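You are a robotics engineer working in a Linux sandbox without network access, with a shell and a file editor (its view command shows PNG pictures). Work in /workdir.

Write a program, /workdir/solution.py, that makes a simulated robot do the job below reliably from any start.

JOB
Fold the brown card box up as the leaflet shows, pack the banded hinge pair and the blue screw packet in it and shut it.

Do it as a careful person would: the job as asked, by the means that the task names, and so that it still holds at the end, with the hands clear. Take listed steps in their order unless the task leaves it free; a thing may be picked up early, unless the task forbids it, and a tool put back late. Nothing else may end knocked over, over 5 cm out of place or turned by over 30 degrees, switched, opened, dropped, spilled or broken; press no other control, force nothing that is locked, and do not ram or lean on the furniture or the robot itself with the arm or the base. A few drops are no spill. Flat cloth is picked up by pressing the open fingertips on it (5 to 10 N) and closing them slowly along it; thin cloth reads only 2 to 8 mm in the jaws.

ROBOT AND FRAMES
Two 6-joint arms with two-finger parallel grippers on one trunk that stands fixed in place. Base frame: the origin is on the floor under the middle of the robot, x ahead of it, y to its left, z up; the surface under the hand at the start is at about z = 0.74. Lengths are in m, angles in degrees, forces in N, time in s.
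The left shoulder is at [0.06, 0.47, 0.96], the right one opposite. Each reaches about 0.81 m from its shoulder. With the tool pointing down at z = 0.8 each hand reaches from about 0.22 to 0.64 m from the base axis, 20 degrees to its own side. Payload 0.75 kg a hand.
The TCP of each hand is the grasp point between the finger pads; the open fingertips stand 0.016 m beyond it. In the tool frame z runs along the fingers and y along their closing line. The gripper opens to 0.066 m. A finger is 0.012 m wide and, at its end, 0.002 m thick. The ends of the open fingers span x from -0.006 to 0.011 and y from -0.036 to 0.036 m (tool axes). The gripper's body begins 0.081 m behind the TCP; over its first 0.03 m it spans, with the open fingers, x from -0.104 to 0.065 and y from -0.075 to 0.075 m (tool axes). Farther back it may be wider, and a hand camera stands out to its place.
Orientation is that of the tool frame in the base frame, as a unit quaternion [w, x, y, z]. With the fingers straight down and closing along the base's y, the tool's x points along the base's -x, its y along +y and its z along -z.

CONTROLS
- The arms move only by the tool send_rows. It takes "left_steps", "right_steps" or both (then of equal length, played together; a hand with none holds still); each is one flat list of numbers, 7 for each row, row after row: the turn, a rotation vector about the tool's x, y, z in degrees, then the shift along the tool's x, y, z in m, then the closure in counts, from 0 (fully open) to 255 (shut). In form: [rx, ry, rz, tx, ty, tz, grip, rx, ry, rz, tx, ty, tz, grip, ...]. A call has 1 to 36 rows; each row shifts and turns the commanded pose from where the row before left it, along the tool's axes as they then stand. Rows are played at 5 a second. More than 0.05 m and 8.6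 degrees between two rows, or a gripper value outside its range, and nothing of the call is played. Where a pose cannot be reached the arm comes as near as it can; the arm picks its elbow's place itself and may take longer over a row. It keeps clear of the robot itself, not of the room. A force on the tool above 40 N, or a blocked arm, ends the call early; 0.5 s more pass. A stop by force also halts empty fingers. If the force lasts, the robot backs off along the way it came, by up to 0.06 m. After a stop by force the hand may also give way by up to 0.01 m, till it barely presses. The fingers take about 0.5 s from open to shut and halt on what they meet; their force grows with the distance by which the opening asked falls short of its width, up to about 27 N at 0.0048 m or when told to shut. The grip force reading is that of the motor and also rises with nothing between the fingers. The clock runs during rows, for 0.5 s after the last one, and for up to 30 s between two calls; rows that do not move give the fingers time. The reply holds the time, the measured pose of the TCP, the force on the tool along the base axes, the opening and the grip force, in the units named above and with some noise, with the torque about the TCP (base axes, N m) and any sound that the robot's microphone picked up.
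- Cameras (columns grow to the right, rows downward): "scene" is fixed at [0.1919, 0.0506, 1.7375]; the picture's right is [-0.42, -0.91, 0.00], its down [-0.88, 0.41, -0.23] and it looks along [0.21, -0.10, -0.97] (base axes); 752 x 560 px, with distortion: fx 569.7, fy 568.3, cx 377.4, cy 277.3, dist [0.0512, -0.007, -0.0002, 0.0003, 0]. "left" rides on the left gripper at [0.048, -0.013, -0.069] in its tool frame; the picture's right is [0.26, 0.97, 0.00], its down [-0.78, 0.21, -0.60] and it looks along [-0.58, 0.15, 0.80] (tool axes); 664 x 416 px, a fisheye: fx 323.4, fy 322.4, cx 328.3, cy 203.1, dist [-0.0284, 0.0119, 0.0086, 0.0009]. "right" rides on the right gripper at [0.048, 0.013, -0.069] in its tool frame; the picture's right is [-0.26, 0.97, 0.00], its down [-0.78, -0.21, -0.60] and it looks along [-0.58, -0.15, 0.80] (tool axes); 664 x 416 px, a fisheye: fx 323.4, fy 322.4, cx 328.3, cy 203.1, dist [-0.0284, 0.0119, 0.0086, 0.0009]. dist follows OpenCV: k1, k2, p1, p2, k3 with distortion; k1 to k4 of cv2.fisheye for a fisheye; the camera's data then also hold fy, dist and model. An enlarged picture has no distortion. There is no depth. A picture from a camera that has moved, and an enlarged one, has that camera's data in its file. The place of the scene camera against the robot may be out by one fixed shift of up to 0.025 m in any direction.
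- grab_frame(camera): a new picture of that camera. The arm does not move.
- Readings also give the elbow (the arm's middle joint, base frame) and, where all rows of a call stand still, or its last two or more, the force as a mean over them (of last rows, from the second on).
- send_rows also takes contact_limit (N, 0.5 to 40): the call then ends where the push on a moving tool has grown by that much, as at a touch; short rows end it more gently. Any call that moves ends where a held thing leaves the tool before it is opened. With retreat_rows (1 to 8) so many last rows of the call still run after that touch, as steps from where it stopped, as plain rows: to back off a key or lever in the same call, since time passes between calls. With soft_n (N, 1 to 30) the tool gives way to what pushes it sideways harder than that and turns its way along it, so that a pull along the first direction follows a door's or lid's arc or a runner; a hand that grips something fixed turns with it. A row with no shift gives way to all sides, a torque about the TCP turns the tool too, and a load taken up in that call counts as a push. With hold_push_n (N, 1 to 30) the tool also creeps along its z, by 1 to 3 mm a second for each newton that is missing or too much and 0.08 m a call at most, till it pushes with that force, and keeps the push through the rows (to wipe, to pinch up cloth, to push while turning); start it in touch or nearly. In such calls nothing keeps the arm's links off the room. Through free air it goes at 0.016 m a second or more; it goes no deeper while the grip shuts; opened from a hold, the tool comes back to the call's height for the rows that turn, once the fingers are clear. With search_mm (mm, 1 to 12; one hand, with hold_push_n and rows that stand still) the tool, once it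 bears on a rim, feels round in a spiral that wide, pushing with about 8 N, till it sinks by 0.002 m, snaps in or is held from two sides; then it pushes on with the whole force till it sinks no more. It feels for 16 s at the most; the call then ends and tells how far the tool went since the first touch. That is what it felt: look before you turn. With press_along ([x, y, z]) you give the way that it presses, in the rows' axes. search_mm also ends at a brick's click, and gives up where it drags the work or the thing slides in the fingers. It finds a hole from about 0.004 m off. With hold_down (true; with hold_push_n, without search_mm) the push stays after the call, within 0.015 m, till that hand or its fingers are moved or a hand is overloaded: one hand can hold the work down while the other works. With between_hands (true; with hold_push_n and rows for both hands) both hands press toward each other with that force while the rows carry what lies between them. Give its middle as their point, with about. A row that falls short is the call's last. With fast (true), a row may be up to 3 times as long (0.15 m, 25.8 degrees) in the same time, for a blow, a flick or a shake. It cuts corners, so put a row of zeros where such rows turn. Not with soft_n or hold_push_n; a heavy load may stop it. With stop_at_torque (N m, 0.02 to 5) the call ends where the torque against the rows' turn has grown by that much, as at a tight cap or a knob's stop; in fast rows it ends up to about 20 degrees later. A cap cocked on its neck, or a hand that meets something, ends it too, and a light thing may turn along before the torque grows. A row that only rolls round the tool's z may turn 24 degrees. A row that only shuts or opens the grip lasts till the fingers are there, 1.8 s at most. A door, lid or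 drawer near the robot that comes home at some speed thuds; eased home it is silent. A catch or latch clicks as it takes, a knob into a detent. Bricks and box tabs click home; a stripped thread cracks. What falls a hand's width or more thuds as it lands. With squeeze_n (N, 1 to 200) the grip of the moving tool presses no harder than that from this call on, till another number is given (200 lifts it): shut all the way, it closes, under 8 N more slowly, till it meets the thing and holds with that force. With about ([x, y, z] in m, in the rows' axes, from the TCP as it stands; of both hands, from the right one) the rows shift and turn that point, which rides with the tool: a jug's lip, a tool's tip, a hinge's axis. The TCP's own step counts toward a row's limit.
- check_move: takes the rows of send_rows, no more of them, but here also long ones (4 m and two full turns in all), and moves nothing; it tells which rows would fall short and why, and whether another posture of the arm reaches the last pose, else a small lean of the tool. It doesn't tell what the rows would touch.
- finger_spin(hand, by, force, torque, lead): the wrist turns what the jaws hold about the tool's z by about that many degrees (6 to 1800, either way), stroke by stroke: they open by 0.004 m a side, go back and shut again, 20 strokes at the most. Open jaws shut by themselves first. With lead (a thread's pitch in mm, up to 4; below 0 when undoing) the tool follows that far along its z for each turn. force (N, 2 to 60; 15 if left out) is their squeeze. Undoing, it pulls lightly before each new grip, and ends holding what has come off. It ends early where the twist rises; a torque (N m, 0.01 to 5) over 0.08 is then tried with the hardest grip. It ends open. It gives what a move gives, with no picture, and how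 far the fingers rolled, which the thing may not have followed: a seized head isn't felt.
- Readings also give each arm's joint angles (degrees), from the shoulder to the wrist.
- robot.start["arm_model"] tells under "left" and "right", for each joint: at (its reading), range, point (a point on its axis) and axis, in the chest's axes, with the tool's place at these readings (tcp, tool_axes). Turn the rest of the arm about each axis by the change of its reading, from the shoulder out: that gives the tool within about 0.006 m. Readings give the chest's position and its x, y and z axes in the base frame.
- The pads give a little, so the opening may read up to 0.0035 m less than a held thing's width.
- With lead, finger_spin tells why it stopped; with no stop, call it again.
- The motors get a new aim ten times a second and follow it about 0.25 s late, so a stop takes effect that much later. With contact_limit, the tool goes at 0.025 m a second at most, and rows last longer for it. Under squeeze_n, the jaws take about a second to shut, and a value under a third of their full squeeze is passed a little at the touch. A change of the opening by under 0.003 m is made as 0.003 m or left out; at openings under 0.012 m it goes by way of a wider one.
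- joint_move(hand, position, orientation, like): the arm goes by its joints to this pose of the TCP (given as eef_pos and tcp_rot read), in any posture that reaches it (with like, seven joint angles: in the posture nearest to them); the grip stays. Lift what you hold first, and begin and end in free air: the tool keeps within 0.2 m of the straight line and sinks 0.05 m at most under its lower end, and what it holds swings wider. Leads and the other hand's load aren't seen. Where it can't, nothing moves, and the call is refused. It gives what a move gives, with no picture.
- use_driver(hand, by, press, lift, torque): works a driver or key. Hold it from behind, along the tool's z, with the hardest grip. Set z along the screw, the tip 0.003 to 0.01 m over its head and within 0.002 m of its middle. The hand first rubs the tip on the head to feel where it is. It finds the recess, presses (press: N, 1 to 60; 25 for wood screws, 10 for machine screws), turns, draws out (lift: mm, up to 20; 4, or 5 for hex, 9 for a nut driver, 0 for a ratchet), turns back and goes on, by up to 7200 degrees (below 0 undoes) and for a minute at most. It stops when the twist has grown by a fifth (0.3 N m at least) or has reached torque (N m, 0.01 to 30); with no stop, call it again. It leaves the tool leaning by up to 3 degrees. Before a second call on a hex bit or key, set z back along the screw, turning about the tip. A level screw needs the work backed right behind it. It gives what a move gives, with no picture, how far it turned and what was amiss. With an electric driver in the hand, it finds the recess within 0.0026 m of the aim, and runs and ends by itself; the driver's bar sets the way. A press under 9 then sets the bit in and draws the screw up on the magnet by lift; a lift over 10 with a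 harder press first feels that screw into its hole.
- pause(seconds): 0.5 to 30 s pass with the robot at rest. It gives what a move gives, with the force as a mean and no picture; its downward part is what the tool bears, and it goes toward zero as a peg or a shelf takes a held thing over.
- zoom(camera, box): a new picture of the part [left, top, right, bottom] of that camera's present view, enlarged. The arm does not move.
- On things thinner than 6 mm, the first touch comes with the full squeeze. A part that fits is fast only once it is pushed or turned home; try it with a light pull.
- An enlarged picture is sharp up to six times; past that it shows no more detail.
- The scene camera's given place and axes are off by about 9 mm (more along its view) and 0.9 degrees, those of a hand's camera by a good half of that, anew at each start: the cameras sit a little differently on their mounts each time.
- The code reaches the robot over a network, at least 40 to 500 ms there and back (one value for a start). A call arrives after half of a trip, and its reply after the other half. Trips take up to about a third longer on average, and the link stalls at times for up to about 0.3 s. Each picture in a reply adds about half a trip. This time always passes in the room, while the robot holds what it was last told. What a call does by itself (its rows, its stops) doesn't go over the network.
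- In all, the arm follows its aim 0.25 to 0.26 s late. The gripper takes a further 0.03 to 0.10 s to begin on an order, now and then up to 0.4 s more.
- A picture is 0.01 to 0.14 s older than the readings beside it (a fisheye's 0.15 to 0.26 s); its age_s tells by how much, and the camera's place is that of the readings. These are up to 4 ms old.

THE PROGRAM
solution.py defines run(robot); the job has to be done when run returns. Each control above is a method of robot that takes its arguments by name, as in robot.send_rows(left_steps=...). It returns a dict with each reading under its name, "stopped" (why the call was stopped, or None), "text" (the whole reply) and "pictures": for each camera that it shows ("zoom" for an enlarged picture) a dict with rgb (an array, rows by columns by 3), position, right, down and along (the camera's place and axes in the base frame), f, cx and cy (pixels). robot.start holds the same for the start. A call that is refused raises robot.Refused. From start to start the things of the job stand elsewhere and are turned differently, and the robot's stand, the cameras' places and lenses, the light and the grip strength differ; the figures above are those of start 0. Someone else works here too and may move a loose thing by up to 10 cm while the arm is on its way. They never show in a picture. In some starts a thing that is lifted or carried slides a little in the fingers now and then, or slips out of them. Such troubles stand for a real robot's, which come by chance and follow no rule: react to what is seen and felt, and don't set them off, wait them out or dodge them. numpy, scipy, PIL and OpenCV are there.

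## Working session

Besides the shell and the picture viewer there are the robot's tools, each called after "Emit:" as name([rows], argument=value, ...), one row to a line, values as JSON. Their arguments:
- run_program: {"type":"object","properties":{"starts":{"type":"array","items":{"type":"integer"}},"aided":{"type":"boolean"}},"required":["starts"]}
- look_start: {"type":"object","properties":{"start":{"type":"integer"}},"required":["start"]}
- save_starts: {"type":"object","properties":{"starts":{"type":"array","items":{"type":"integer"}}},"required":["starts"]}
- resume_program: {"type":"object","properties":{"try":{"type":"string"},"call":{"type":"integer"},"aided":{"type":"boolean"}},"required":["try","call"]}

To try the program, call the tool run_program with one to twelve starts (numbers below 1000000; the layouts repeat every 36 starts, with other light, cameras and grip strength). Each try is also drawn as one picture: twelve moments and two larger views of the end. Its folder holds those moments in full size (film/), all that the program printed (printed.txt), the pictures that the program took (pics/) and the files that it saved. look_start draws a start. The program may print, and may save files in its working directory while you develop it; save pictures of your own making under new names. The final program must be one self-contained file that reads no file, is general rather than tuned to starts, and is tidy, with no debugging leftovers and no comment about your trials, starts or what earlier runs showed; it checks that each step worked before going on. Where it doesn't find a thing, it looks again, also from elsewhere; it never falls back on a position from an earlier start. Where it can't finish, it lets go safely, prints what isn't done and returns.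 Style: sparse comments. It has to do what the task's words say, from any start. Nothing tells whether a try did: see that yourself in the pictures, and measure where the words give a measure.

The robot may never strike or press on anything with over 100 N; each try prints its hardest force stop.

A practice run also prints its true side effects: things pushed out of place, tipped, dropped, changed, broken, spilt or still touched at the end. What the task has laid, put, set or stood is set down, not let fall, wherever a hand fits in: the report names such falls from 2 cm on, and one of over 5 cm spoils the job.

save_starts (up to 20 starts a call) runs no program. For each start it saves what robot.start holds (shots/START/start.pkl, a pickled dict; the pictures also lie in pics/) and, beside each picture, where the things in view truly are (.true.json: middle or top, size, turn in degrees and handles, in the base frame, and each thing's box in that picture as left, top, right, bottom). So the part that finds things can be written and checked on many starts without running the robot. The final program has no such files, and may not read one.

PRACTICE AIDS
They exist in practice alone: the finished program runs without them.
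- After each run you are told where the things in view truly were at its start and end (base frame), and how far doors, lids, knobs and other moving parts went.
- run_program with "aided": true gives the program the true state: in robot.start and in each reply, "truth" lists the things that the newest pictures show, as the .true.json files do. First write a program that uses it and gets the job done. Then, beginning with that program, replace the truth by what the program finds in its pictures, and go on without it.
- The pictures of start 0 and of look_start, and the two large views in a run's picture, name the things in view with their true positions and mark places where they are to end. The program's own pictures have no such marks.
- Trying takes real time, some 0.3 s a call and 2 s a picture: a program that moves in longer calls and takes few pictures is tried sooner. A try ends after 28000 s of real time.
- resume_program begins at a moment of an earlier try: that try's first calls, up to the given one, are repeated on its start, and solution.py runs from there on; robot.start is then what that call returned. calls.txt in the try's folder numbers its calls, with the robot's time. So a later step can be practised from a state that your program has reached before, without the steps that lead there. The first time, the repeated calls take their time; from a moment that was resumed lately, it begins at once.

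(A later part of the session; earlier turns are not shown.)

View /tmp/a.png

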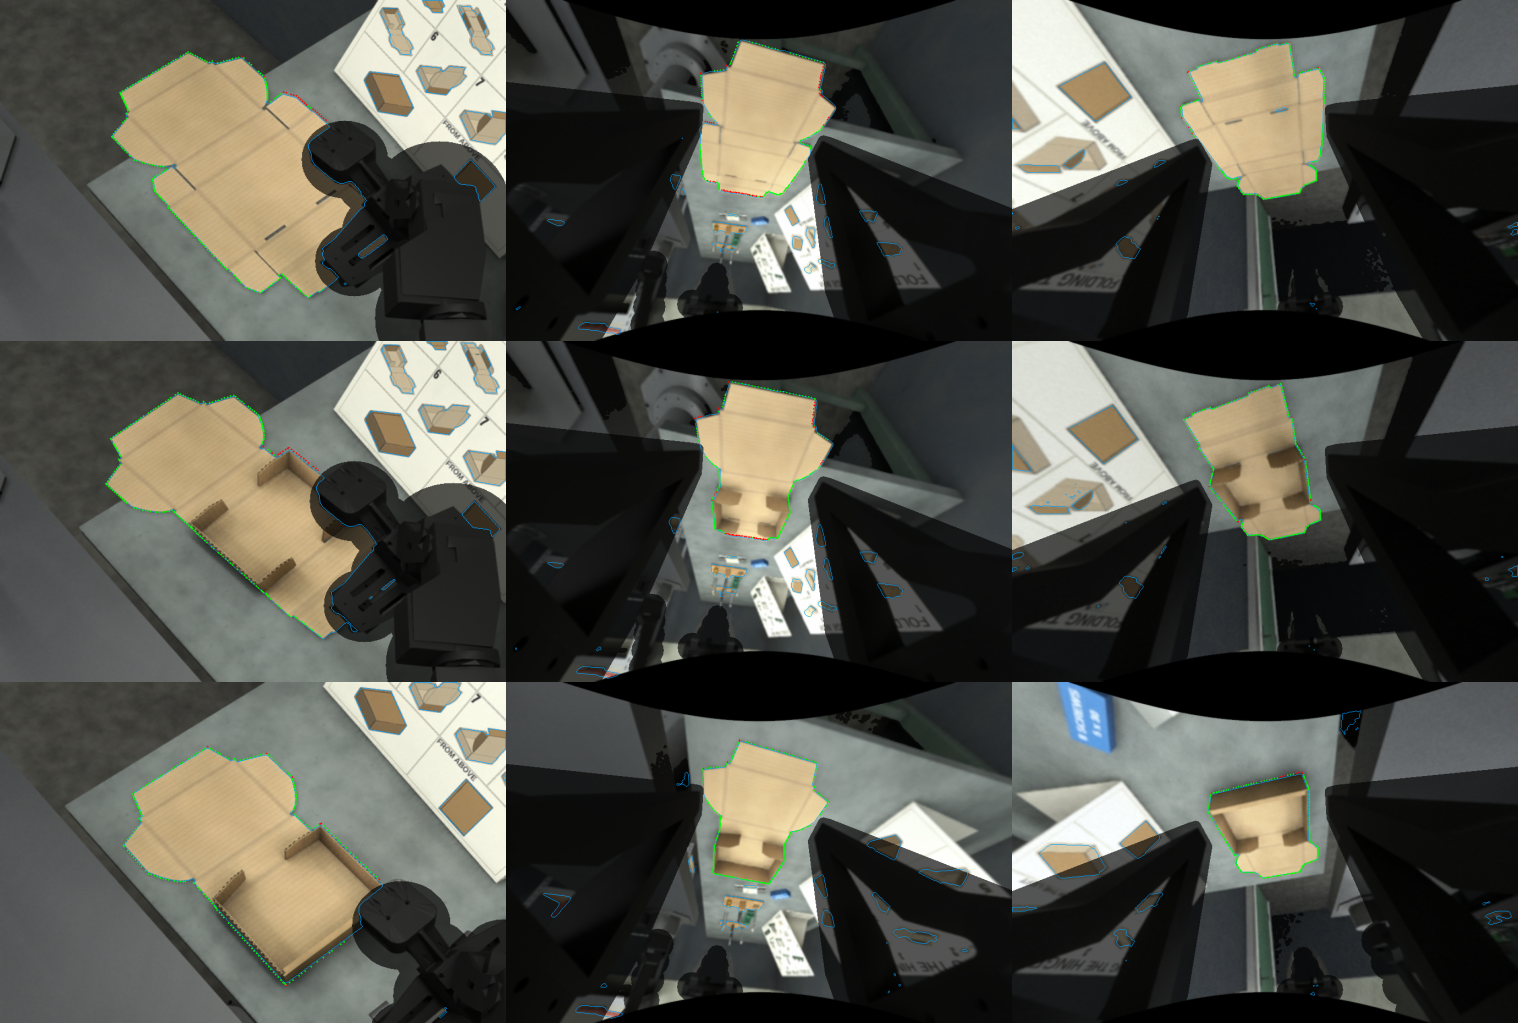

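```bash
cd /workdir; wc -l src/*.py dev/*.py; cat src/a_kin.py
```

```text
   305 src/a_kin.py
    78 src/b_box.py
   154 src/c_eye.py
   169 src/d_look.py
   268 src/e_fold.py
   112 src/g_job.py
    24 dev/aid.py
    29 dev/aid2.py
   144 dev/base.py
    33 dev/boxm.py
     5 dev/build.py
    56 dev/chk.py
    55 dev/drive.py
    12 dev/hand.py
    27 dev/lay.py
    77 dev/m1.py
   163 dev/m2.py
    24 dev/off.py
   266 dev/p0_kin.py
    11 dev/plot.py
  1096 dev/prog.py
    23 dev/s_full.py
    10 dev/show.py
    17 dev/t1.py
    32 dev/t10.py
    23 dev/t2.py
    23 dev/t3.py
    28 dev/t4.py
    25 dev/t5.py
    11 dev/t6.py
    11 dev/t7.py
    14 dev/t8.py
     9 dev/t9.py
    47 dev/tape.py
     5 dev/txt.py
  3386 total
"""Folds the card box, packs the hinge pair and the screw packet, and shuts it. Lengths are in mm, angles in degrees."""
import re
from collections import namedtuple
from itertools import product

import cv2
import numpy as np
from scipy import ndimage, optimize
from scipy.spatial.transform import Rotation

X, Y, Z = np.eye(3)
TABLE = 740.0
HANDS = ('left', 'right')


class Failed(Exception):
    """A step of the job cannot be done."""


class Upset(Failed):
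    """A move was stopped or did not find what it expected; it may be tried again."""


def sin(a):
    return np.sin(np.radians(a))


def cos(a):
    return np.cos(np.radians(a))


def atan(y, x):
    return np.degrees(np.arctan2(y, x))


def wrap(a, period=360):
    return (a + period / 2) % period - period / 2


def vec(*v):
    return np.array(v, float)


def norm(v):
    return float(np.linalg.norm(v))


def turn(v):
    return cv2.Rodrigues(np.radians(np.asarray(v, float)))[0]


def turn_vector(R):
    return np.degrees(Rotation.from_matrix(R).as_rotvec())


def rx(a):
    return turn(X * a)


def ry(a):
    return turn(Y * a)


def rz(a):
    return turn(Z * a)


# ---------------------------------------------------------------- arms

UPPER_ARM, ELBOW_SKEW, FOREARM, HAND_LENGTH = 305.9, 11.23, 300.0, 199.7
FLANGE = ry(90)
TIP = vec(2.5, 0, 16)
OPEN = 66.0
STIFFNESS = 1000 * vec(4.5, 7, 3.8, 1.3, 2.5, 0.25)
LOWEST, HIGHEST = vec(-170, -100, 5, -170, -100, -170), vec(170, 68, 174, 170, 122, 170)

# The hand as balls in the tool frame: x, y, z, radius.
HAND_BALLS = vec((2, 0, 0, 16), (2, 0, -30, 28), (2, 0, -62, 38), (2, 52, -89, 30), (2, -52, -89, 30), (0, 0, -105, 38),
                 (0, 0, -150, 36), (-78, 0, -112, 33), (-45, 0, -120, 25), (54, 0, -76, 27))

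Way = namedtuple('Way', 'tip R gap force', defaults=(None, np.zeros(3)))


def shifted(way, by):
    return way._replace(tip=way.tip + by)


def relaxed(way):
    return way._replace(force=np.zeros(3))


def tool(azimuth, tilt, roll=0):
    """Fingers leaning from straight down toward the azimuth; at roll 0 the closing line is level."""
    return rz(azimuth) @ ry(180 - tilt) @ rz(roll)


class Arm:
    """Kinematics of one arm, and the command that brings its soft joints to a wanted pose."""

    def __init__(self, name, reading):
        self.name = name
        self.side = -1 if name == 'left' else 1
        self.shoulder = vec(60, -470 * self.side, 960)
        self.offset, self.mount_error = np.zeros(6), np.zeros(6)
        self.way = Way(None, None, OPEN)
        self.restart(reading)
        (p, R), (eye, axes) = self.forward(self.q), picture_pose(reading['pictures'][name])
        self.mount = R.T @ (eye - p), R.T @ axes

    def chain(self, q):
        s = self.side
        A = rz(s * q[0])
        elbow = self.shoulder + A @ ry(q[1] + ELBOW_SKEW)[:, 2] * UPPER_ARM
        B = A @ ry(q[1] + q[2] - 90)
        wrist = elbow + B[:, 0] * FOREARM
        C = B @ rx(s * q[3])
        D = C @ ry(q[4])
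        R = D @ rx(s * q[5]) @ FLANGE
        axes = np.array([s * Z, A[:, 1], A[:, 1], s * B[:, 0], C[:, 1], s * D[:, 0]])
        return wrist + R[:, 2] * HAND_LENGTH, R, axes, np.array([self.shoulder] * 2 + [elbow] + [wrist] * 3)

    def forward(self, q):
        return self.chain(q)[:2]

    def inverse(self, p, R, like):
        s = self.side
        w = p - R[:, 2] * HAND_LENGTH - self.shoulder
        d = norm(w)
        if d >= UPPER_ARM + FOREARM:
            return None
        azimuth = atan(w[1], w[0])
        a = np.degrees(np.arccos((UPPER_ARM ** 2 + d * d - FOREARM ** 2) / (2 * UPPER_ARM * d)))
        b = np.degrees(np.arccos((UPPER_ARM ** 2 + FOREARM ** 2 - d * d) / (2 * UPPER_ARM * FOREARM)))
        q2, q3 = atan(np.hypot(w[0], w[1]), w[2]) - a - ELBOW_SKEW, 180 - b + ELBOW_SKEW
        M = (rz(azimuth) @ ry(q2 + q3 - 90)).T @ R @ FLANGE.T
        q4, q5, q6 = atan(M[1, 0], -M[2, 0]), np.degrees(np.arccos(np.clip(M[0, 0], -1, 1))), atan(M[0, 1], M[0, 2])
        both = [vec(s * azimuth, q2, q3, s * q4, q5, s * q6),
                vec(s * azimuth, q2, q3, s * wrap(q4 + 180), -q5, s * wrap(q6 + 180))]
        return both[0] if like is None else min(both, key=lambda q: np.abs(q - like).sum())

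    def joints(self, reading):
        w, x, y, z = reading[self.name + '_tcp_rot']
        rough = np.delete(np.array(reading[self.name + '_joint angles'], float), 2)
        q = self.inverse(1000 * np.array(reading[self.name + '_eef_pos']), Rotation.from_quat([x, y, z, w]).as_matrix(), rough)
        return rough if q is None else q

    def tip_at(self, q):
        p, R = self.forward(q + self.offset)
        return p + R @ TIP, R

    def seat(self, error=None):
        """The camera in the tool frame."""
        error = self.mount_error if error is None else error
        return self.mount[0] + error[:3], self.mount[1] @ turn(error[3:6])

    def camera(self, q, errors=None):
        p, R = self.forward(q + (self.offset if errors is None else errors[:6]))
        eye, axes = self.seat(None if errors is None else errors[6:12])
        return p + R @ eye, R @ axes

    def gaze(self, target, R, distance):
        """The way from which the hand's camera sees the target between its open fingertips."""
        eye = self.seat()[0] - TIP
        return Way(target - R @ eye * (1 - distance / norm(eye)), R, OPEN)

    def balls(self, q):
        p, R, _, points = self.chain(q + self.offset)
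        links = np.vstack([np.linspace(points[3], points[2], 7), np.linspace(points[2], points[0], 6)[1:]])
        return np.vstack([np.c_[p + HAND_BALLS[:, :3] @ R.T, HAND_BALLS[:, 3]], np.c_[links, np.full(len(links), 48)]])

    def within(self, q, margin=4):
        return q is not None and bool(np.all((q > LOWEST + margin) & (q < HIGHEST - margin)))

    def joints_for(self, tip, R, like=None):
        q = self.inverse(tip - R @ TIP, R, like)
        return None if q is None else q - self.offset

    def sag(self, q):
        """The joints' give under gravity, and the half width of their friction band."""
        p, _, _, points = self.chain(q)
        out = rz(self.side * q[0])[:, 0] / 1000
        a, b, c = np.diff(np.array([points[0], points[2], points[3], p]) @ out)
        load = a + 0.893 * b + 0.281 * c
        return -vec(0, 3.07 * load, 1.116 * (b + 0.253 * c), 0, 1.07 * c, 0), vec(0.13, 0.33 + 1.81 * load, 0.43, 0.135, 0.176, 0.14)

    def restart(self, reading):
        self.q = self.joints(reading)
        self.drag, self.travel = vec(0, 0.225, 0.338, 0, 0.353, 0), np.zeros(6)
        give, band = self.sag(self.q)
        self.command = self.forward(self.q + give + band * self.drag)
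        self.way = Way(*self.tip_at(self.q), self.way.gap)

    def settle(self, reading):
        """In free air: correct the kept command by what the reading shows."""
        q = self.joints(reading)
        aim = self.inverse(*self.command, q)
        if aim is not None:
            give, band = self.sag(q)
            self.drag = np.where(np.abs(self.travel) > 1, self.drag, np.clip((aim - q - give) / band, -1, 1))
            self.command = self.forward(q + give + band * self.drag)
        self.q = q
        self.way = Way(*self.tip_at(q), self.way.gap)

    def solve(self, way, like=None):
        q = self.joints_for(way.tip, way.R, like)
        if q is None:
            raise Upset(f'the {self.name} hand cannot reach its work')
        return q

    def row(self, way):
        q = self.solve(way, self.q)
        p, R, axes, points = self.chain(q)
        push = np.cross(axes, p + R @ TIP - points) @ way.force / STIFFNESS
        step = q - self.q
        self.drag = np.clip(self.drag + (step + np.clip(0.2 * push, -0.15, 0.15)) / 0.08, -1, 1)
        self.travel = step + np.where(step * self.travel < 0, 0, self.travel)
        self.q, self.way = q, way
        give, band = self.sag(q)
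        (p0, R0), (p1, R1) = self.command, self.forward(q + give + band * self.drag + push)
        r, t = turn_vector(R0.T @ R1), R0.T @ (p1 - p0)
        over = max(norm(r) / 8.4, norm(t) / 49, 1)
        self.command = p0 + R0 @ t / over, R0 @ turn(r / over)
        return [*(r / over), *(t / over / 1000), np.clip(255 * (1 - way.gap / OPEN), 0, 255)]

    def line(self, ways, speed=25, spin=6, rows=1):
        """Ways cut into rows; a gap of 0 shuts the fingers at once."""
        path, a, q = [], self.way, self.q
        for b in ways:
            b = b._replace(gap=a.gap) if b.gap is None else b
            r = turn_vector(a.R.T @ b.R)
            ramp = a.gap > 0 and b.gap > 0
            before, q = q, self.solve(b, q)
            n = max(rows, int(np.ceil(max(norm(b.tip - a.tip) / speed, norm(r) / spin, np.abs(q - before).max() / 9))))
            for t in np.arange(1, n + 1) / n:
                path.append(Way(a.tip + (b.tip - a.tip) * t, a.R @ turn(r * t),
                                a.gap + (b.gap - a.gap) * t if ramp else b.gap, a.force + (b.force - a.force) * t))
            a = b
        return path

    def swing(self, way):
        """A move by the joints."""
        q = self.solve(way)
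        n = 2 + int(max(norm(way.tip - self.way.tip) / 30, np.abs(q - self.q).max() / 5, norm(turn_vector(way.R @ self.way.R.T)) / 5))
        gap = self.way.gap if way.gap is None else way.gap
        return [Way(*self.tip_at(self.q + (q - self.q) * t), gap) for t in np.arange(1, n + 1) / n]


class Rig:
    """Both arms, played together."""

    def __init__(self, robot):
        self.robot, self.reading = robot, robot.start
        self.arms = {h: Arm(h, robot.start) for h in HANDS}
        self.heard = ''

    def play(self, paths, carrying=False, **options):
        """Plays the rows. Card that springs out of a pinch is no reason to stop."""
        n = max(len(p) for p in paths.values()) + 1
        for h, p in paths.items():
            for way in p:
                self.arms[h].solve(way)
            p = p + p[-1:] * (n - len(p))
            paths[h] = [b._replace(gap=a.gap) for a, b in zip([self.arms[h].way] + p, p)]
        i = 0
        while i < n:
            steps = {h + '_steps': [float(x) for way in p[i:i + 36] for x in self.arms[h].row(way)] for h, p in paths.items()}
            self.note(self.robot.send_rows(**steps, **options))
            why = self.reading['stopped']
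            if not why and 'out of reach' not in self.reading['text']:
                i += 36
                continue
            pressing = {h: [arm.way] * n for h, arm in self.arms.items() if arm.way.force.any()}
            for arm in self.arms.values():
                arm.restart(self.reading)
            if carrying or 'left the tool' not in (why or ''):
                raise Upset(why or 'a hand fell short')
            paths = {**pressing, **paths}
            i = min(i + int(re.search(r'row (\d+)', why)[1]), n - 1)

    def note(self, reading):
        self.reading = reading
        self.heard += reading['text'] + '\n'

    def move(self, hand, *ways, speed=25, spin=6, rows=1, **options):
        self.play({hand: self.arms[hand].line(ways, speed, spin, rows)}, **options)

    def swing(self, **goals):
        self.play({h: self.arms[h].swing(way) for h, way in goals.items()})
        for h in goals:
            self.settle(h)

    def settle(self, hand):
        self.arms[hand].settle(self.reading)

    def wait(self, seconds):
        self.note(self.robot.pause(seconds=seconds))

    def gap(self, hand):
        return 1000 * self.reading[hand + '_grip_width']

    def tip(self, hand):
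        return self.arms[hand].tip_at(self.arms[hand].joints(self.reading))

    def miss(self, hand):
        return self.tip(hand)[0] - self.arms[hand].way.tip
```

```bash
cd /workdir; cat src/b_box.py src/c_eye.py
```

```text
# ---------------------------------------------------------------- the blank

CARD = 3.0
# Box frame: origin under the middle of the floor, +y toward the lid. Each panel: parent, a point on its crease, outward direction, outline.
Panel = namedtuple('Panel', 'parent crease out outline')


def mirrored(outline):
    return [(-x, y) for x, y in outline[::-1]]


def symmetric(*half):
    return list(half) + mirrored(half)


PANELS = {
    'floor': Panel(None, (0, 0), (0, 1), symmetric((86.5, -71.6), (86.5, 71.6))),
    'front wall': Panel('floor', (0, -71.6), (0, -1), symmetric((87.8, -121.7), (87.8, -76.8), (86.5, -71.6))),
    'wall top': Panel('front wall', (0, -121.7), (0, -1), symmetric((83.7, -128.3), (83.9, -121.7))),
    'inner wall': Panel('wall top', (0, -128.3), (0, -1), symmetric((80.7, -175), (83.7, -128.3))),
    'back wall': Panel('floor', (0, 71.6), (0, 1), symmetric((86.6, 71.6), (86.6, 121.6))),
    'lid': Panel('back wall', (0, 121.6), (0, 1), symmetric((82.5, 121.6), (82.5, 254.5))),
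    'flap': Panel('lid', (0, 254.5), (0, 1), symmetric((77.3, 254.5), (65.8, 295.7)))}
for side, sign, flip in (('far', 1, list), ('near', -1, mirrored)):
    PANELS.update({
        f'{side} side': Panel('floor', (86.5 * sign, 10), (sign, 0), flip([(86.5, -68.2), (136.5, -68.2), (136.5, 68.2), (86.5, 68.2)])),
        f'{side} front ear': Panel(f'{side} side', (86.5 * sign, -68.2), (0, -1),
                                   flip([(89.5, -68.2), (89.5, -127.2), (124.6, -127.2), (134.6, -107.2), (134.6, -68.2)])),
        f'{side} back ear': Panel(f'{side} side', (86.5 * sign, 68.2), (0, 1),
                                  flip([(89.5, 68.2), (134.6, 68.2), (134.6, 105.2), (124.6, 125.2), (89.5, 125.2)])),
        f'{side} wing': Panel('lid', (82.3 * sign, 202), (sign, 0), flip([(82.5, 127.6), (90.6, 129), (98.9, 134.8), (107.3, 144.3),
                                                                       (115.9, 157.4), (124.3, 173.5), (124.3, 231.1), (82.5, 247.3)])),
        f'{side} tab': Panel('inner wall', (0, -175), (0, -1), flip([(30, -175), (31.9, -178), (63.1, -178), (65, -175)]))})


def both_faces(outline, step=None):
    ring = np.array(outline, float)
    if step:
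        ring = np.vstack([np.linspace(a, b, int(norm(b - a) / step) + 1, endpoint=False) for a, b in zip(ring, np.roll(ring, -1, 0))])
    return np.vstack([np.c_[ring, np.full(len(ring), z)] for z in (0, CARD)])


CORNERS = {name: both_faces(panel.outline) for name, panel in PANELS.items()}
EDGES = {name: both_faces(panel.outline, 5) for name, panel in PANELS.items()}


class Box(namedtuple('Box', 'x y yaw angles')):
    """Where the box stands, and how far each crease is folded."""

    @property
    def origin(self):
        return vec(self.x, self.y, TABLE)

    def point(self, p):
        return self.origin + np.asarray(p, float) @ rz(self.yaw).T

    def local(self, p):
        return (np.asarray(p, float) - self.origin) @ rz(self.yaw)

    def way(self, tip, R, gap=None, force=(0, 0, 0)):
        return Way(self.point(tip), rz(self.yaw) @ R, gap, rz(self.yaw) @ np.asarray(force, float))

    def angle(self, name):
        return self.angles.get(name, 0.0)

    def folded(self, angles):
        return self._replace(angles={**self.angles, **angles})

    def place(self, points):
        """Points given per panel on the flat blank, as they now stand in the base frame."""
        frames = {None: (self.origin, rz(self.yaw))}
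        for name, (parent, crease, out, _) in PANELS.items():
            t, R = frames[parent]
            if self.angle(name):
                pivot, Q = vec(*crease, CARD / 2), turn(vec(out[1], -out[0], 0) * self.angle(name))
                t, R = t + R @ (pivot - Q @ pivot), R @ Q
            frames[name] = t, R
        return {name: frames[name][0] + p @ frames[name][1].T for name, p in points.items()}
# ---------------------------------------------------------------- seeing

def picture_pose(picture):
    u, _, v = np.linalg.svd(np.array([picture['right'], picture['down'], picture['along']]).T)
    return 1000 * np.array(picture['position']), u @ v


def disc(radius):
    return cv2.getStructuringElement(cv2.MORPH_ELLIPSE, (2 * radius + 1, 2 * radius + 1))


def closed(mask, radius=2):
    return cv2.morphologyEx(mask.astype(np.uint8), cv2.MORPH_CLOSE, disc(radius))


def sample(image, uv, order=1):
    return ndimage.map_coordinates(image, [uv[:, 1], uv[:, 0]], order=order, mode='nearest')


class View:
    """A picture without distortion: what in it is card, and where its camera stood."""

    def __init__(self, picture, camera=None, q=None):
        self.camera, self.q = camera, q
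        self.given = self.pose = picture_pose(picture)
        self.f = picture['f']
        fisheye = picture.get('model') == 'fisheye'
        self.size = (920, 620) if fisheye else picture['rgb'].shape[1::-1]
        self.centre = vec(*self.size) / 2 if fisheye else vec(picture['cx'], picture['cy'])
        lens = np.array([[self.f, 0, picture['cx']], [0, picture.get('fy', self.f), picture['cy']], [0, 0, 1]])
        plain = np.array([[self.f, 0, self.centre[0]], [0, self.f, self.centre[1]], [0, 0, 1]])
        maps = (cv2.fisheye if fisheye else cv2).initUndistortRectifyMap(
            lens, np.array(picture.get('dist', np.zeros(5)), float), np.eye(3), plain, self.size, cv2.CV_32FC1)
        self.rgb = cv2.GaussianBlur(cv2.remap(picture['rgb'], *maps, cv2.INTER_LINEAR).astype(np.float32), (0, 0), 0.8)
        red, green, blue = self.rgb.transpose(2, 0, 1)
        unclipped = np.maximum(red, green * (green / (blue + 1)) ** 0.75)
        red = red + (unclipped - red) * np.clip((red - 235) / 12, 0, 1)
        self.light = red + green + blue
        self.bright = np.percentile(self.light, 90)
        warm = (red - blue) / (self.light + 20)
        grey = warm[(self.light > 0.4 * self.bright) & (warm < 0.09)]
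        self.warm = warm - (np.median(grey) if len(grey) > 3000 else 0.01)
        self.card = closed(cv2.morphologyEx((self.warm > 0.072).astype(np.uint8), cv2.MORPH_OPEN, disc(1)))
        self.frame = cv2.remap(np.ones(picture['rgb'].shape[:2], np.uint8), *maps, cv2.INTER_NEAREST)
        self.hide(self.blank())

    def hide(self, mask):
        """Takes out what is too dark or covered by the robot, and measures the distance to the card's outline."""
        dark = self.light < self.bright * np.where(np.abs(self.warm - 0.075) < 0.035, 0.3, 0.17)
        self.known = self.frame & (mask == 0) & (1 - cv2.morphologyEx(dark.astype(np.uint8), cv2.MORPH_OPEN, disc(2)))
        card, bare = self.known & self.card, self.known & (1 - self.card)
        self.distance = cv2.distanceTransform(1 - card, cv2.DIST_L2, 5) - cv2.distanceTransform(1 - bare, cv2.DIST_L2, 5)
        self.distance -= 0.5 * np.sign(self.distance)
        self.clear = cv2.erode(self.known, disc(4), borderValue=0)

    def project(self, points, pose=None):
        p, R = pose or self.pose
        c = (points - p) @ R
        return self.centre + self.f * c[:, :2] / np.maximum(c[:, 2:], 15)

    def blank(self):
        return np.zeros(self.size[::-1], np.uint8)

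    def draw(self, box):
        mask = self.blank()
        for corners in box.place(CORNERS).values():
            cv2.fillConvexPoly(mask, cv2.convexHull(np.round(16 * self.project(corners)).astype(np.int32)), 1, shift=4)
        return mask

    def outline(self, box):
        """The points of the box's edges that lie on its outline here, per panel."""
        inner = cv2.erode(closed(self.draw(box)), disc(1))
        chosen = {}
        for name, points in box.place(EDGES).items():
            uv = self.project(points)
            keep = (sample(inner, uv, 0) == 0) & (sample(self.clear, uv, 0) > 0)
            if keep.any():
                chosen[name] = EDGES[name][keep]
        return chosen

    def misses(self, box, outline, pose=None):
        if not outline:
            return np.zeros(0)
        return sample(self.distance, self.project(np.vstack(list(box.place(outline).values())), pose))

    def mismatch(self, box):
        return cv2.countNonZero((self.draw(box) ^ self.card) & self.known)

    def from_above(self, image, low, high, step, height=CARD):
        """The picture as a map of the plane at that height; rows run along x."""
        x, y = np.mgrid[low[0]:high[0]:step, low[1]:high[1]:step]
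        uv = self.project(np.c_[x.ravel(), y.ravel(), np.full(x.size, TABLE + height)]).astype(np.float32).reshape(*x.shape, 2)
        return cv2.remap(image, uv[..., 0], uv[..., 1], cv2.INTER_LINEAR)

    def plan(self, box, low, step, size):
        shape, eye = np.zeros((size, size), np.float32), self.pose[0]
        for corners in box.place(CORNERS).values():
            flat = eye + (corners - eye) * (eye[2] - TABLE - CARD) / np.maximum(eye[2] - corners[:, 2:], 20)
            cv2.fillConvexPoly(shape, cv2.convexHull(np.round(16 * (flat[:, 1::-1] - low[::-1]) / step).astype(np.int32)), 1, shift=4)
        return shape


def solve(residuals, x, spread, scale, rounds=4, start=None):
    """Robust Gauss-Newton with a prior of that spread about the start; residuals are in pixels."""
    x, spread = np.array(x, float), np.asarray(spread, float)
    start = x.copy() if start is None else start
    for _ in range(rounds):
        r = residuals(x)
        J = np.array([(residuals(x + d) - residuals(x - d)) / 0.3 for d in 0.15 * np.eye(len(x))]).T
        weight = 0.1 / (1 + (r / scale) ** 2) ** 2 / max(scale / 2, 1) ** 2
        x -= np.linalg.solve(J.T @ (weight[:, None] * J) + np.diag(spread ** -2), J.T @ (weight * r) + (x - start) / spread ** 2)
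    return x


def search(views, box, reach, turns, step=4):
    """The best place for the box within that reach and among those turns."""
    low, high = box.origin[:2] - 340, box.origin[:2] + 340
    maps = [view.from_above(view.known * (2 * view.card.astype(np.float32) - 1), low - reach, high + reach, step) for view in views]
    best = -np.inf, box
    for yaw in box.yaw + np.asarray(turns):
        shapes = [view.plan(box._replace(yaw=yaw), low, step, 680 // step) for view in views]
        score = sum(cv2.matchTemplate(seen, 2 * shape - cv2.dilate(shape, disc(3)), cv2.TM_CCORR) for seen, shape in zip(maps, shapes))
        i, j = np.unravel_index(score.argmax(), score.shape)
        if score[i, j] > best[0]:
            best = score[i, j], box._replace(x=box.x + i * step - reach, y=box.y + j * step - reach, yaw=wrap(yaw))
    return best[1]


def refine(views, box, names=(), scales=(10, 4, 2)):
    """Fits the box's place and the named creases to the outlines."""
    def at(x):
        return Box(*x[:3], box.angles).folded(dict(zip(names, x[3:])))

    x = start = vec(*box[:3], *map(box.angle, names))
    for scale in scales:
        outlines = [view.outline(at(x)) for view in views]
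        x = solve(lambda x: np.concatenate([view.misses(at(x), outline) for view, outline in zip(views, outlines)]),
                  x, [15, 15, 6] + [8] * len(names), scale, 3, start)
    return at(x)


def agreement(views, box, names=PANELS):
    """The share of the outline of the named panels that lies on the card's edge, and how much of it is in view."""
    misses = np.concatenate([view.misses(box, {n: p for n, p in view.outline(box).items() if n in names}) for view in views])
    return (np.mean(np.abs(misses) < 2) if len(misses) else 0.0), len(misses)


def track(views, box, names, reach=60, turns=range(-12, 13, 3)):
    box = search(views, box, reach, turns)
    for scales in ((10, 4), (4, 2)):
        for name in names:
            box = min((box.folded({name: a}) for a in range(0, 130, 4)), key=lambda b: sum(view.mismatch(b) for view in views))
        box = refine(views, box, names, scales)
    return box
```

```bash
cd /workdir; cat src/d_look.py src/g_job.py
```

```text
# ---------------------------------------------------------------- looking and calibrating

PARKED = {'left': Way(vec(300, 450, 980), tool(-50, 15), OPEN), 'right': Way(vec(300, -330, 990), tool(50, 15), OPEN)}
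FINGER = vec(*[(x, y, z) for z, xs, ys in ((16, (-4, 9), (33, 36)), (-45, (-22, 27), (33, 57)), (-81, (-17, 22), (33, 58)))
               for x in xs for y in ys])
LANDMARKS = vec((80, -175, CARD), (-80, -175, CARD), (135, 0, CARD), (-135, 0, CARD), (120, 230, CARD), (-120, 230, CARD))
RIM = np.vstack([CORNERS[name][CORNERS[name][:, 2] > 0][1::2] for name in PANELS if 'ear' in name or 'wing' in name or 'tab' in name])
# Per hand: joint offsets, the camera's shift and turn, the outline's bias. For the scene camera the last three only.
HAND_SPREAD = vec(1.5, 1, 1, 2.5, 2, 3, 5, 5, 6, 0.5, 0.5, 0.5, 0.5)
SCENE_SPREAD = vec(20, 20, 20, 1, 1, 1, 0.5)


def other(hand):
    return HANDS[1 - HANDS.index(hand)]


class Looker(Rig):
    """Knows where the box is, and how the arms' readings differ from the truth."""

    box = None
    scene_error = np.zeros(6)

    def park(self, *hands):
        self.swing(**{h: PARKED[h] for h in hands})

    def in_free_air(self, hand, q):
        balls, others = self.arms[hand].balls(q), self.arms[other(hand)].balls(self.arms[other(hand)].q)
        x, _, z, r = balls.T
        apart = np.linalg.norm(balls[:, None, :3] - others[:, :3], axis=2) - r[:, None] - others[:, 3]
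        return bool(np.all(z - r - TABLE > np.clip(1.7 * (x + r - 540), 140, 300)) and apart.min() > 40)

    def pose(self, view, errors=None):
        if view.camera in HANDS:
            return self.arms[view.camera].camera(view.q[view.camera], errors)
        errors = self.scene_error if errors is None else errors
        return view.given[0] + errors[:3], view.given[1] @ turn(errors[3:6])

    def placed(self, view):
        """Gives the view its camera's place as now known, and hides the robot in it."""
        view.pose, mask = self.pose(view), view.blank()
        for hand, arm in self.arms.items():
            if hand == view.camera:
                for side in (1, -1):
                    cv2.fillConvexPoly(mask, cv2.convexHull(np.int32(view.project(FINGER * (1, side, 1), arm.seat()))), 1)
                continue
            balls = arm.balls(view.q[hand])
            depth = (balls[:, :3] - view.pose[0]) @ view.pose[1][:, 2]
            for (u, v), r, d in zip(view.project(balls[:, :3]), balls[:, 3], depth):
                if d > r:
                    cv2.circle(mask, (int(u), int(v)), int(view.f * r / d), 1, -1)
        view.hide(cv2.dilate(mask, disc(8)))
        return view

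    def view(self, camera, around=None):
        """A new picture; the scene's is enlarged around the given points."""
        if around is None:
            picture = self.robot.grab_frame(camera=camera)['pictures'][camera]
        else:
            whole = self.robot.start['pictures'][camera]
            eye, axes = picture_pose(whole)
            c = (around - eye - self.scene_error[:3]) @ axes
            uv, size = vec(whole['cx'], whole['cy']) + whole['f'] * c[:, :2] / c[:, 2:], vec(*whole['rgb'].shape[1::-1])
            span = size * np.clip(((np.ptp(uv, axis=0) + 90) / size).max(), 0.2, 0.98)
            corner = np.clip((uv.min(0) + uv.max(0) - span) / 2, 0, size - span - 1)
            picture = self.robot.zoom(camera=camera, box=[int(x) for x in (*corner, *corner + span)])['pictures']['zoom']
        return self.placed(View(picture, camera, {h: arm.joints(self.reading) for h, arm in self.arms.items()}))

    def stand(self, **ways):
        """Swings there and comes to rest."""
        self.play({h: self.arms[h].swing(way) + [way] * 2 for h, way in ways.items()})
        for hand in ways:
            self.settle(hand)

    def telling_ways(self, hand, count):
        """Ways to see the flat blank, each chosen to tell the most about the arm's errors that the others leave open."""
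        arm, rim = self.arms[hand], self.box.point(RIM)
        sample_view = self.placed(View(self.robot.start['pictures'][hand], hand, {h: a.q for h, a in self.arms.items()}))
        window = cv2.erode(sample_view.frame, disc(30), borderValue=0)
        for side in (1, -1):
            hull = cv2.convexHull(np.int32(sample_view.project(FINGER * (1, side, 1), arm.mount)))
            cv2.polylines(cv2.fillConvexPoly(window, hull, 0), [hull], True, 0, 50)
        choices = []
        for yaw, azimuth, tilt, distance in product(range(-150, 151, 30), range(0, 360, 45), (0, 22, 44), (290, 370, 480)):
            R = rz(azimuth) @ ry(-tilt) @ rz(-azimuth) @ tool(yaw, 0) @ ry(25)
            way = arm.gaze(rim.mean(0), R, distance)
            q = arm.joints_for(way.tip, way.R)
            if (tilt or not azimuth) and arm.within(q, 10) and way.tip[0] > 250 and self.in_free_air(hand, q):
                seen = rim[sample(window, sample_view.project(rim, arm.camera(q)), 0) > 0]
                if len(seen) > 0.5 * len(rim):
                    J = np.array([(sample_view.project(seen, arm.camera(q, d)) - sample_view.project(seen, arm.camera(q, -d))).ravel() / 0.2
                                  for d in 0.1 * np.eye(12)]).T
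                    choices.append((way, q, J.T @ J / 3))
        known, last = np.diag(HAND_SPREAD[:12] ** -2), arm.q
        for _ in range(count):
            choices.sort(key=lambda c: np.abs(c[1] - last).max() / 250 - np.linalg.slogdet(known + c[2])[1])
            for i, (way, q, gain) in enumerate(choices):
                if all(self.in_free_air(hand, p) for p in np.linspace(last, q, 8)):
                    known, last = known + gain, q
                    del choices[i]
                    yield way
                    break

    def calibrate(self):
        """The flat blank is the target: its outline in many views gives each joint's offset and each camera's place."""
        views = [self.view('scene', self.box.point(RIM))]
        for hand in HANDS:
            for way in self.telling_ways(hand, 9):
                self.stand(**{hand: way})
                views.append(self.view(hand))
            self.park(hand)
        return self.fit_cameras(views)

    def fit_cameras(self, views):
        part = {'left': slice(3, 16), 'right': slice(16, 29), 'scene': slice(29, 36)}

        def project(x, view, points):
            return view.project(Box(*x[:3], {}).point(points), self.pose(view, x[part[view.camera]]))

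        def marks(x):
            return np.concatenate([(project(x, view, LANDMARKS) - seen).ravel() for view, seen in zip(views, apparent)])

        def edges(x):
            return np.concatenate([sample(view.distance, project(x, view, points)) + x[part[view.camera]][-1]
                                   for view, points in zip(views, outlines)])

        def adopt(x):
            self.box, self.scene_error = Box(*x[:3], {}), x[part['scene']][:6]
            for hand, arm in self.arms.items():
                arm.offset, arm.mount_error = x[part[hand]][:6], x[part[hand]][6:12]

        apparent = [view.project(search([view], self.box, 96, range(-15, 16, 3)).point(LANDMARKS)) for view in views]
        x = start = np.r_[self.box[:3], np.zeros(33)]
        spread = np.r_[30, 30, 5, HAND_SPREAD, HAND_SPREAD, SCENE_SPREAD]
        for scale in (60, 20, 8):
            x = solve(marks, x, spread * 4, scale, 2, start)
        for scale in (10, 5, 2.5, 1.5):
            adopt(x)
            outlines = [np.vstack([np.zeros((0, 3)), *self.placed(view).outline(self.box).values()]) for view in views]
            x = solve(edges, x, spread, scale, 3, start)
        adopt(x)
        self.fits = [agreement([self.placed(view)], self.box)[0] for view in views]
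        good = np.sort(self.fits)[2] > 0.6
        self.x = x
        if not good:
            adopt(start)
        for hand in HANDS:
            self.settle(hand)
        return good

    def find_blank(self):
        view = self.view('scene')
        self.box = refine([view], search([view], Box(420, 150, 0, {}), 240, range(0, 360, 6), 8))
        return agreement([view], self.box)[0]

    def post(self, hand):
        """Where a free hand watches from: each looks along the box from its own end."""
        side = self.arms[hand].side
        target = vec(np.clip(self.box.x, 330, 440), self.box.y + (0 if side > 0 else 115), TABLE)
        return self.arms[hand].gaze(target, tool(92 * side, 18), 420)

    def survey(self, hands=HANDS):
        self.stand(**{h: self.post(h) for h in hands})
        corners = np.vstack(list(self.box.place(CORNERS).values()))
        return [self.view('scene', corners)] + [self.view(h) for h in hands]

    def look(self, *names, hands=HANDS):
        """Finds the box again, and the angles of the named creases."""
        self.views = self.survey(hands)
        self.box = track(self.views, self.box, names)
# ---------------------------------------------------------------- the job

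class Job(Folder):
    """The steps in their order, each checked by a look and tried again where it has not worked."""

    outer_x = 405

    def attempt(self, *moves):
        try:
            for move in moves:
                move()
        except Upset:
            self.back_out()

    def place(self, x, y):
        for _ in range(4):
            if norm((self.box.x - x, self.box.y - y)) < 12 and abs(self.box.yaw) < 5:
                return
            self.attempt(lambda: self.slide(x, y))
            self.look()
        raise Failed('the box does not slide to its place')

    def raise_panel(self, name, x, y, least, *pressing):
        for step in range(10):
            angle = self.box.angle(name)
            if angle >= least:
                return
            if angle < 7:
                self.place(x + 14 * (step % 3), y)
                self.attempt(lambda: self.lift_edge(name))
            elif angle < 55 or not pressing:
                self.attempt(lambda: self.stroke(name))
            else:
                self.attempt(lambda: self.press_over(name, *pressing))
            self.look(name)
        raise Failed(f'the {name} does not stay up')

    def get_ready(self):
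        for _ in range(3):
            self.park(*HANDS)
            self.find_blank()
            if self.calibrate():
                return
        raise Failed('the flat box is not found')

    def raise_sides(self):
        self.raise_panel('far side', 400, 178, 80, 40, 152, 30)
        self.raise_panel('near side', self.outer_x, 178, 80, 40, 152, 30)

    def fold_ears(self):
        self.place(398, 180)
        for side, x in (('far', -62), ('near', 62)):
            ears = [f'{side} {end} ear' for end in ('front', 'back')]
            for _ in range(3):
                todo = [ear for ear in ears if self.box.angle(ear) < 60]
                if not todo:
                    break
                self.attempt(lambda: self.hold('right', (x, -110), tool(90, 45), 20), *[lambda ear=ear: self.fold_ear(ear) for ear in todo],
                             lambda: self.leave('right'))
                self.look()
            else:
                raise Failed(f'the {side} ears do not stay in')

    def hold_floor(self):
        self.hold('left', (0, 15), tool(-90, 46), 0)

    def fold_front(self):
        for _ in range(3):
            if self.box.angle('front wall') > 25:
                break
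            self.raise_panel('inner wall', 398, 178, 11)
            self.place(398, 200)
            self.attempt(self.hold_floor, self.scoop_front, lambda: self.leave('left'))
            self.look('front wall', 'inner wall')
        else:
            raise Failed('the front wall does not come up')
        self.locked = False
        for _ in range(3):
            self.place(350, 150)
            self.attempt(self.hold_floor, self.roll_front, lambda: self.leave('left'), lambda: self.park('left'),
                         lambda: self.tow('right', self.box._replace(x=345, y=42, yaw=0)), self.lock_front)
            if self.locked:
                self.box = self.box.folded(dict(zip(FRONT, (90, 82, 98))))
                self.look()
                return
            self.look(*FRONT)
        raise Failed('the front wall does not lock')

    def lock_front(self):
        self.locked = self.rock_front()

    def crease_lid(self):
        self.raise_panel('flap', 395, 50, 52)
        self.raise_panel('near wing', self.outer_x, 55, 90, 46, 165, 15)
        self.raise_panel('far wing', 385, 55, 90, 46, 165, 15)

    def raise_lid(self):
        self.place(345, 62)
        for _ in range(3):
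            self.attempt(lambda: self.hold('right', (-42, 36), tool(35, 19), 0), self.lift_lid, lambda: self.leave('right', Z * 70))
            self.look('back wall')
            if self.box.angle('back wall') > 26:
                return
        raise Failed('the back wall does not stay up')

    def shut(self):
        for _ in range(3):
            self.attempt(self.lid_over, self.tuck)
            self.look('back wall', 'lid')
            if self.box.angle('lid') + self.box.angle('back wall') > 172:
                return
        raise Failed('the lid does not stay shut')
```

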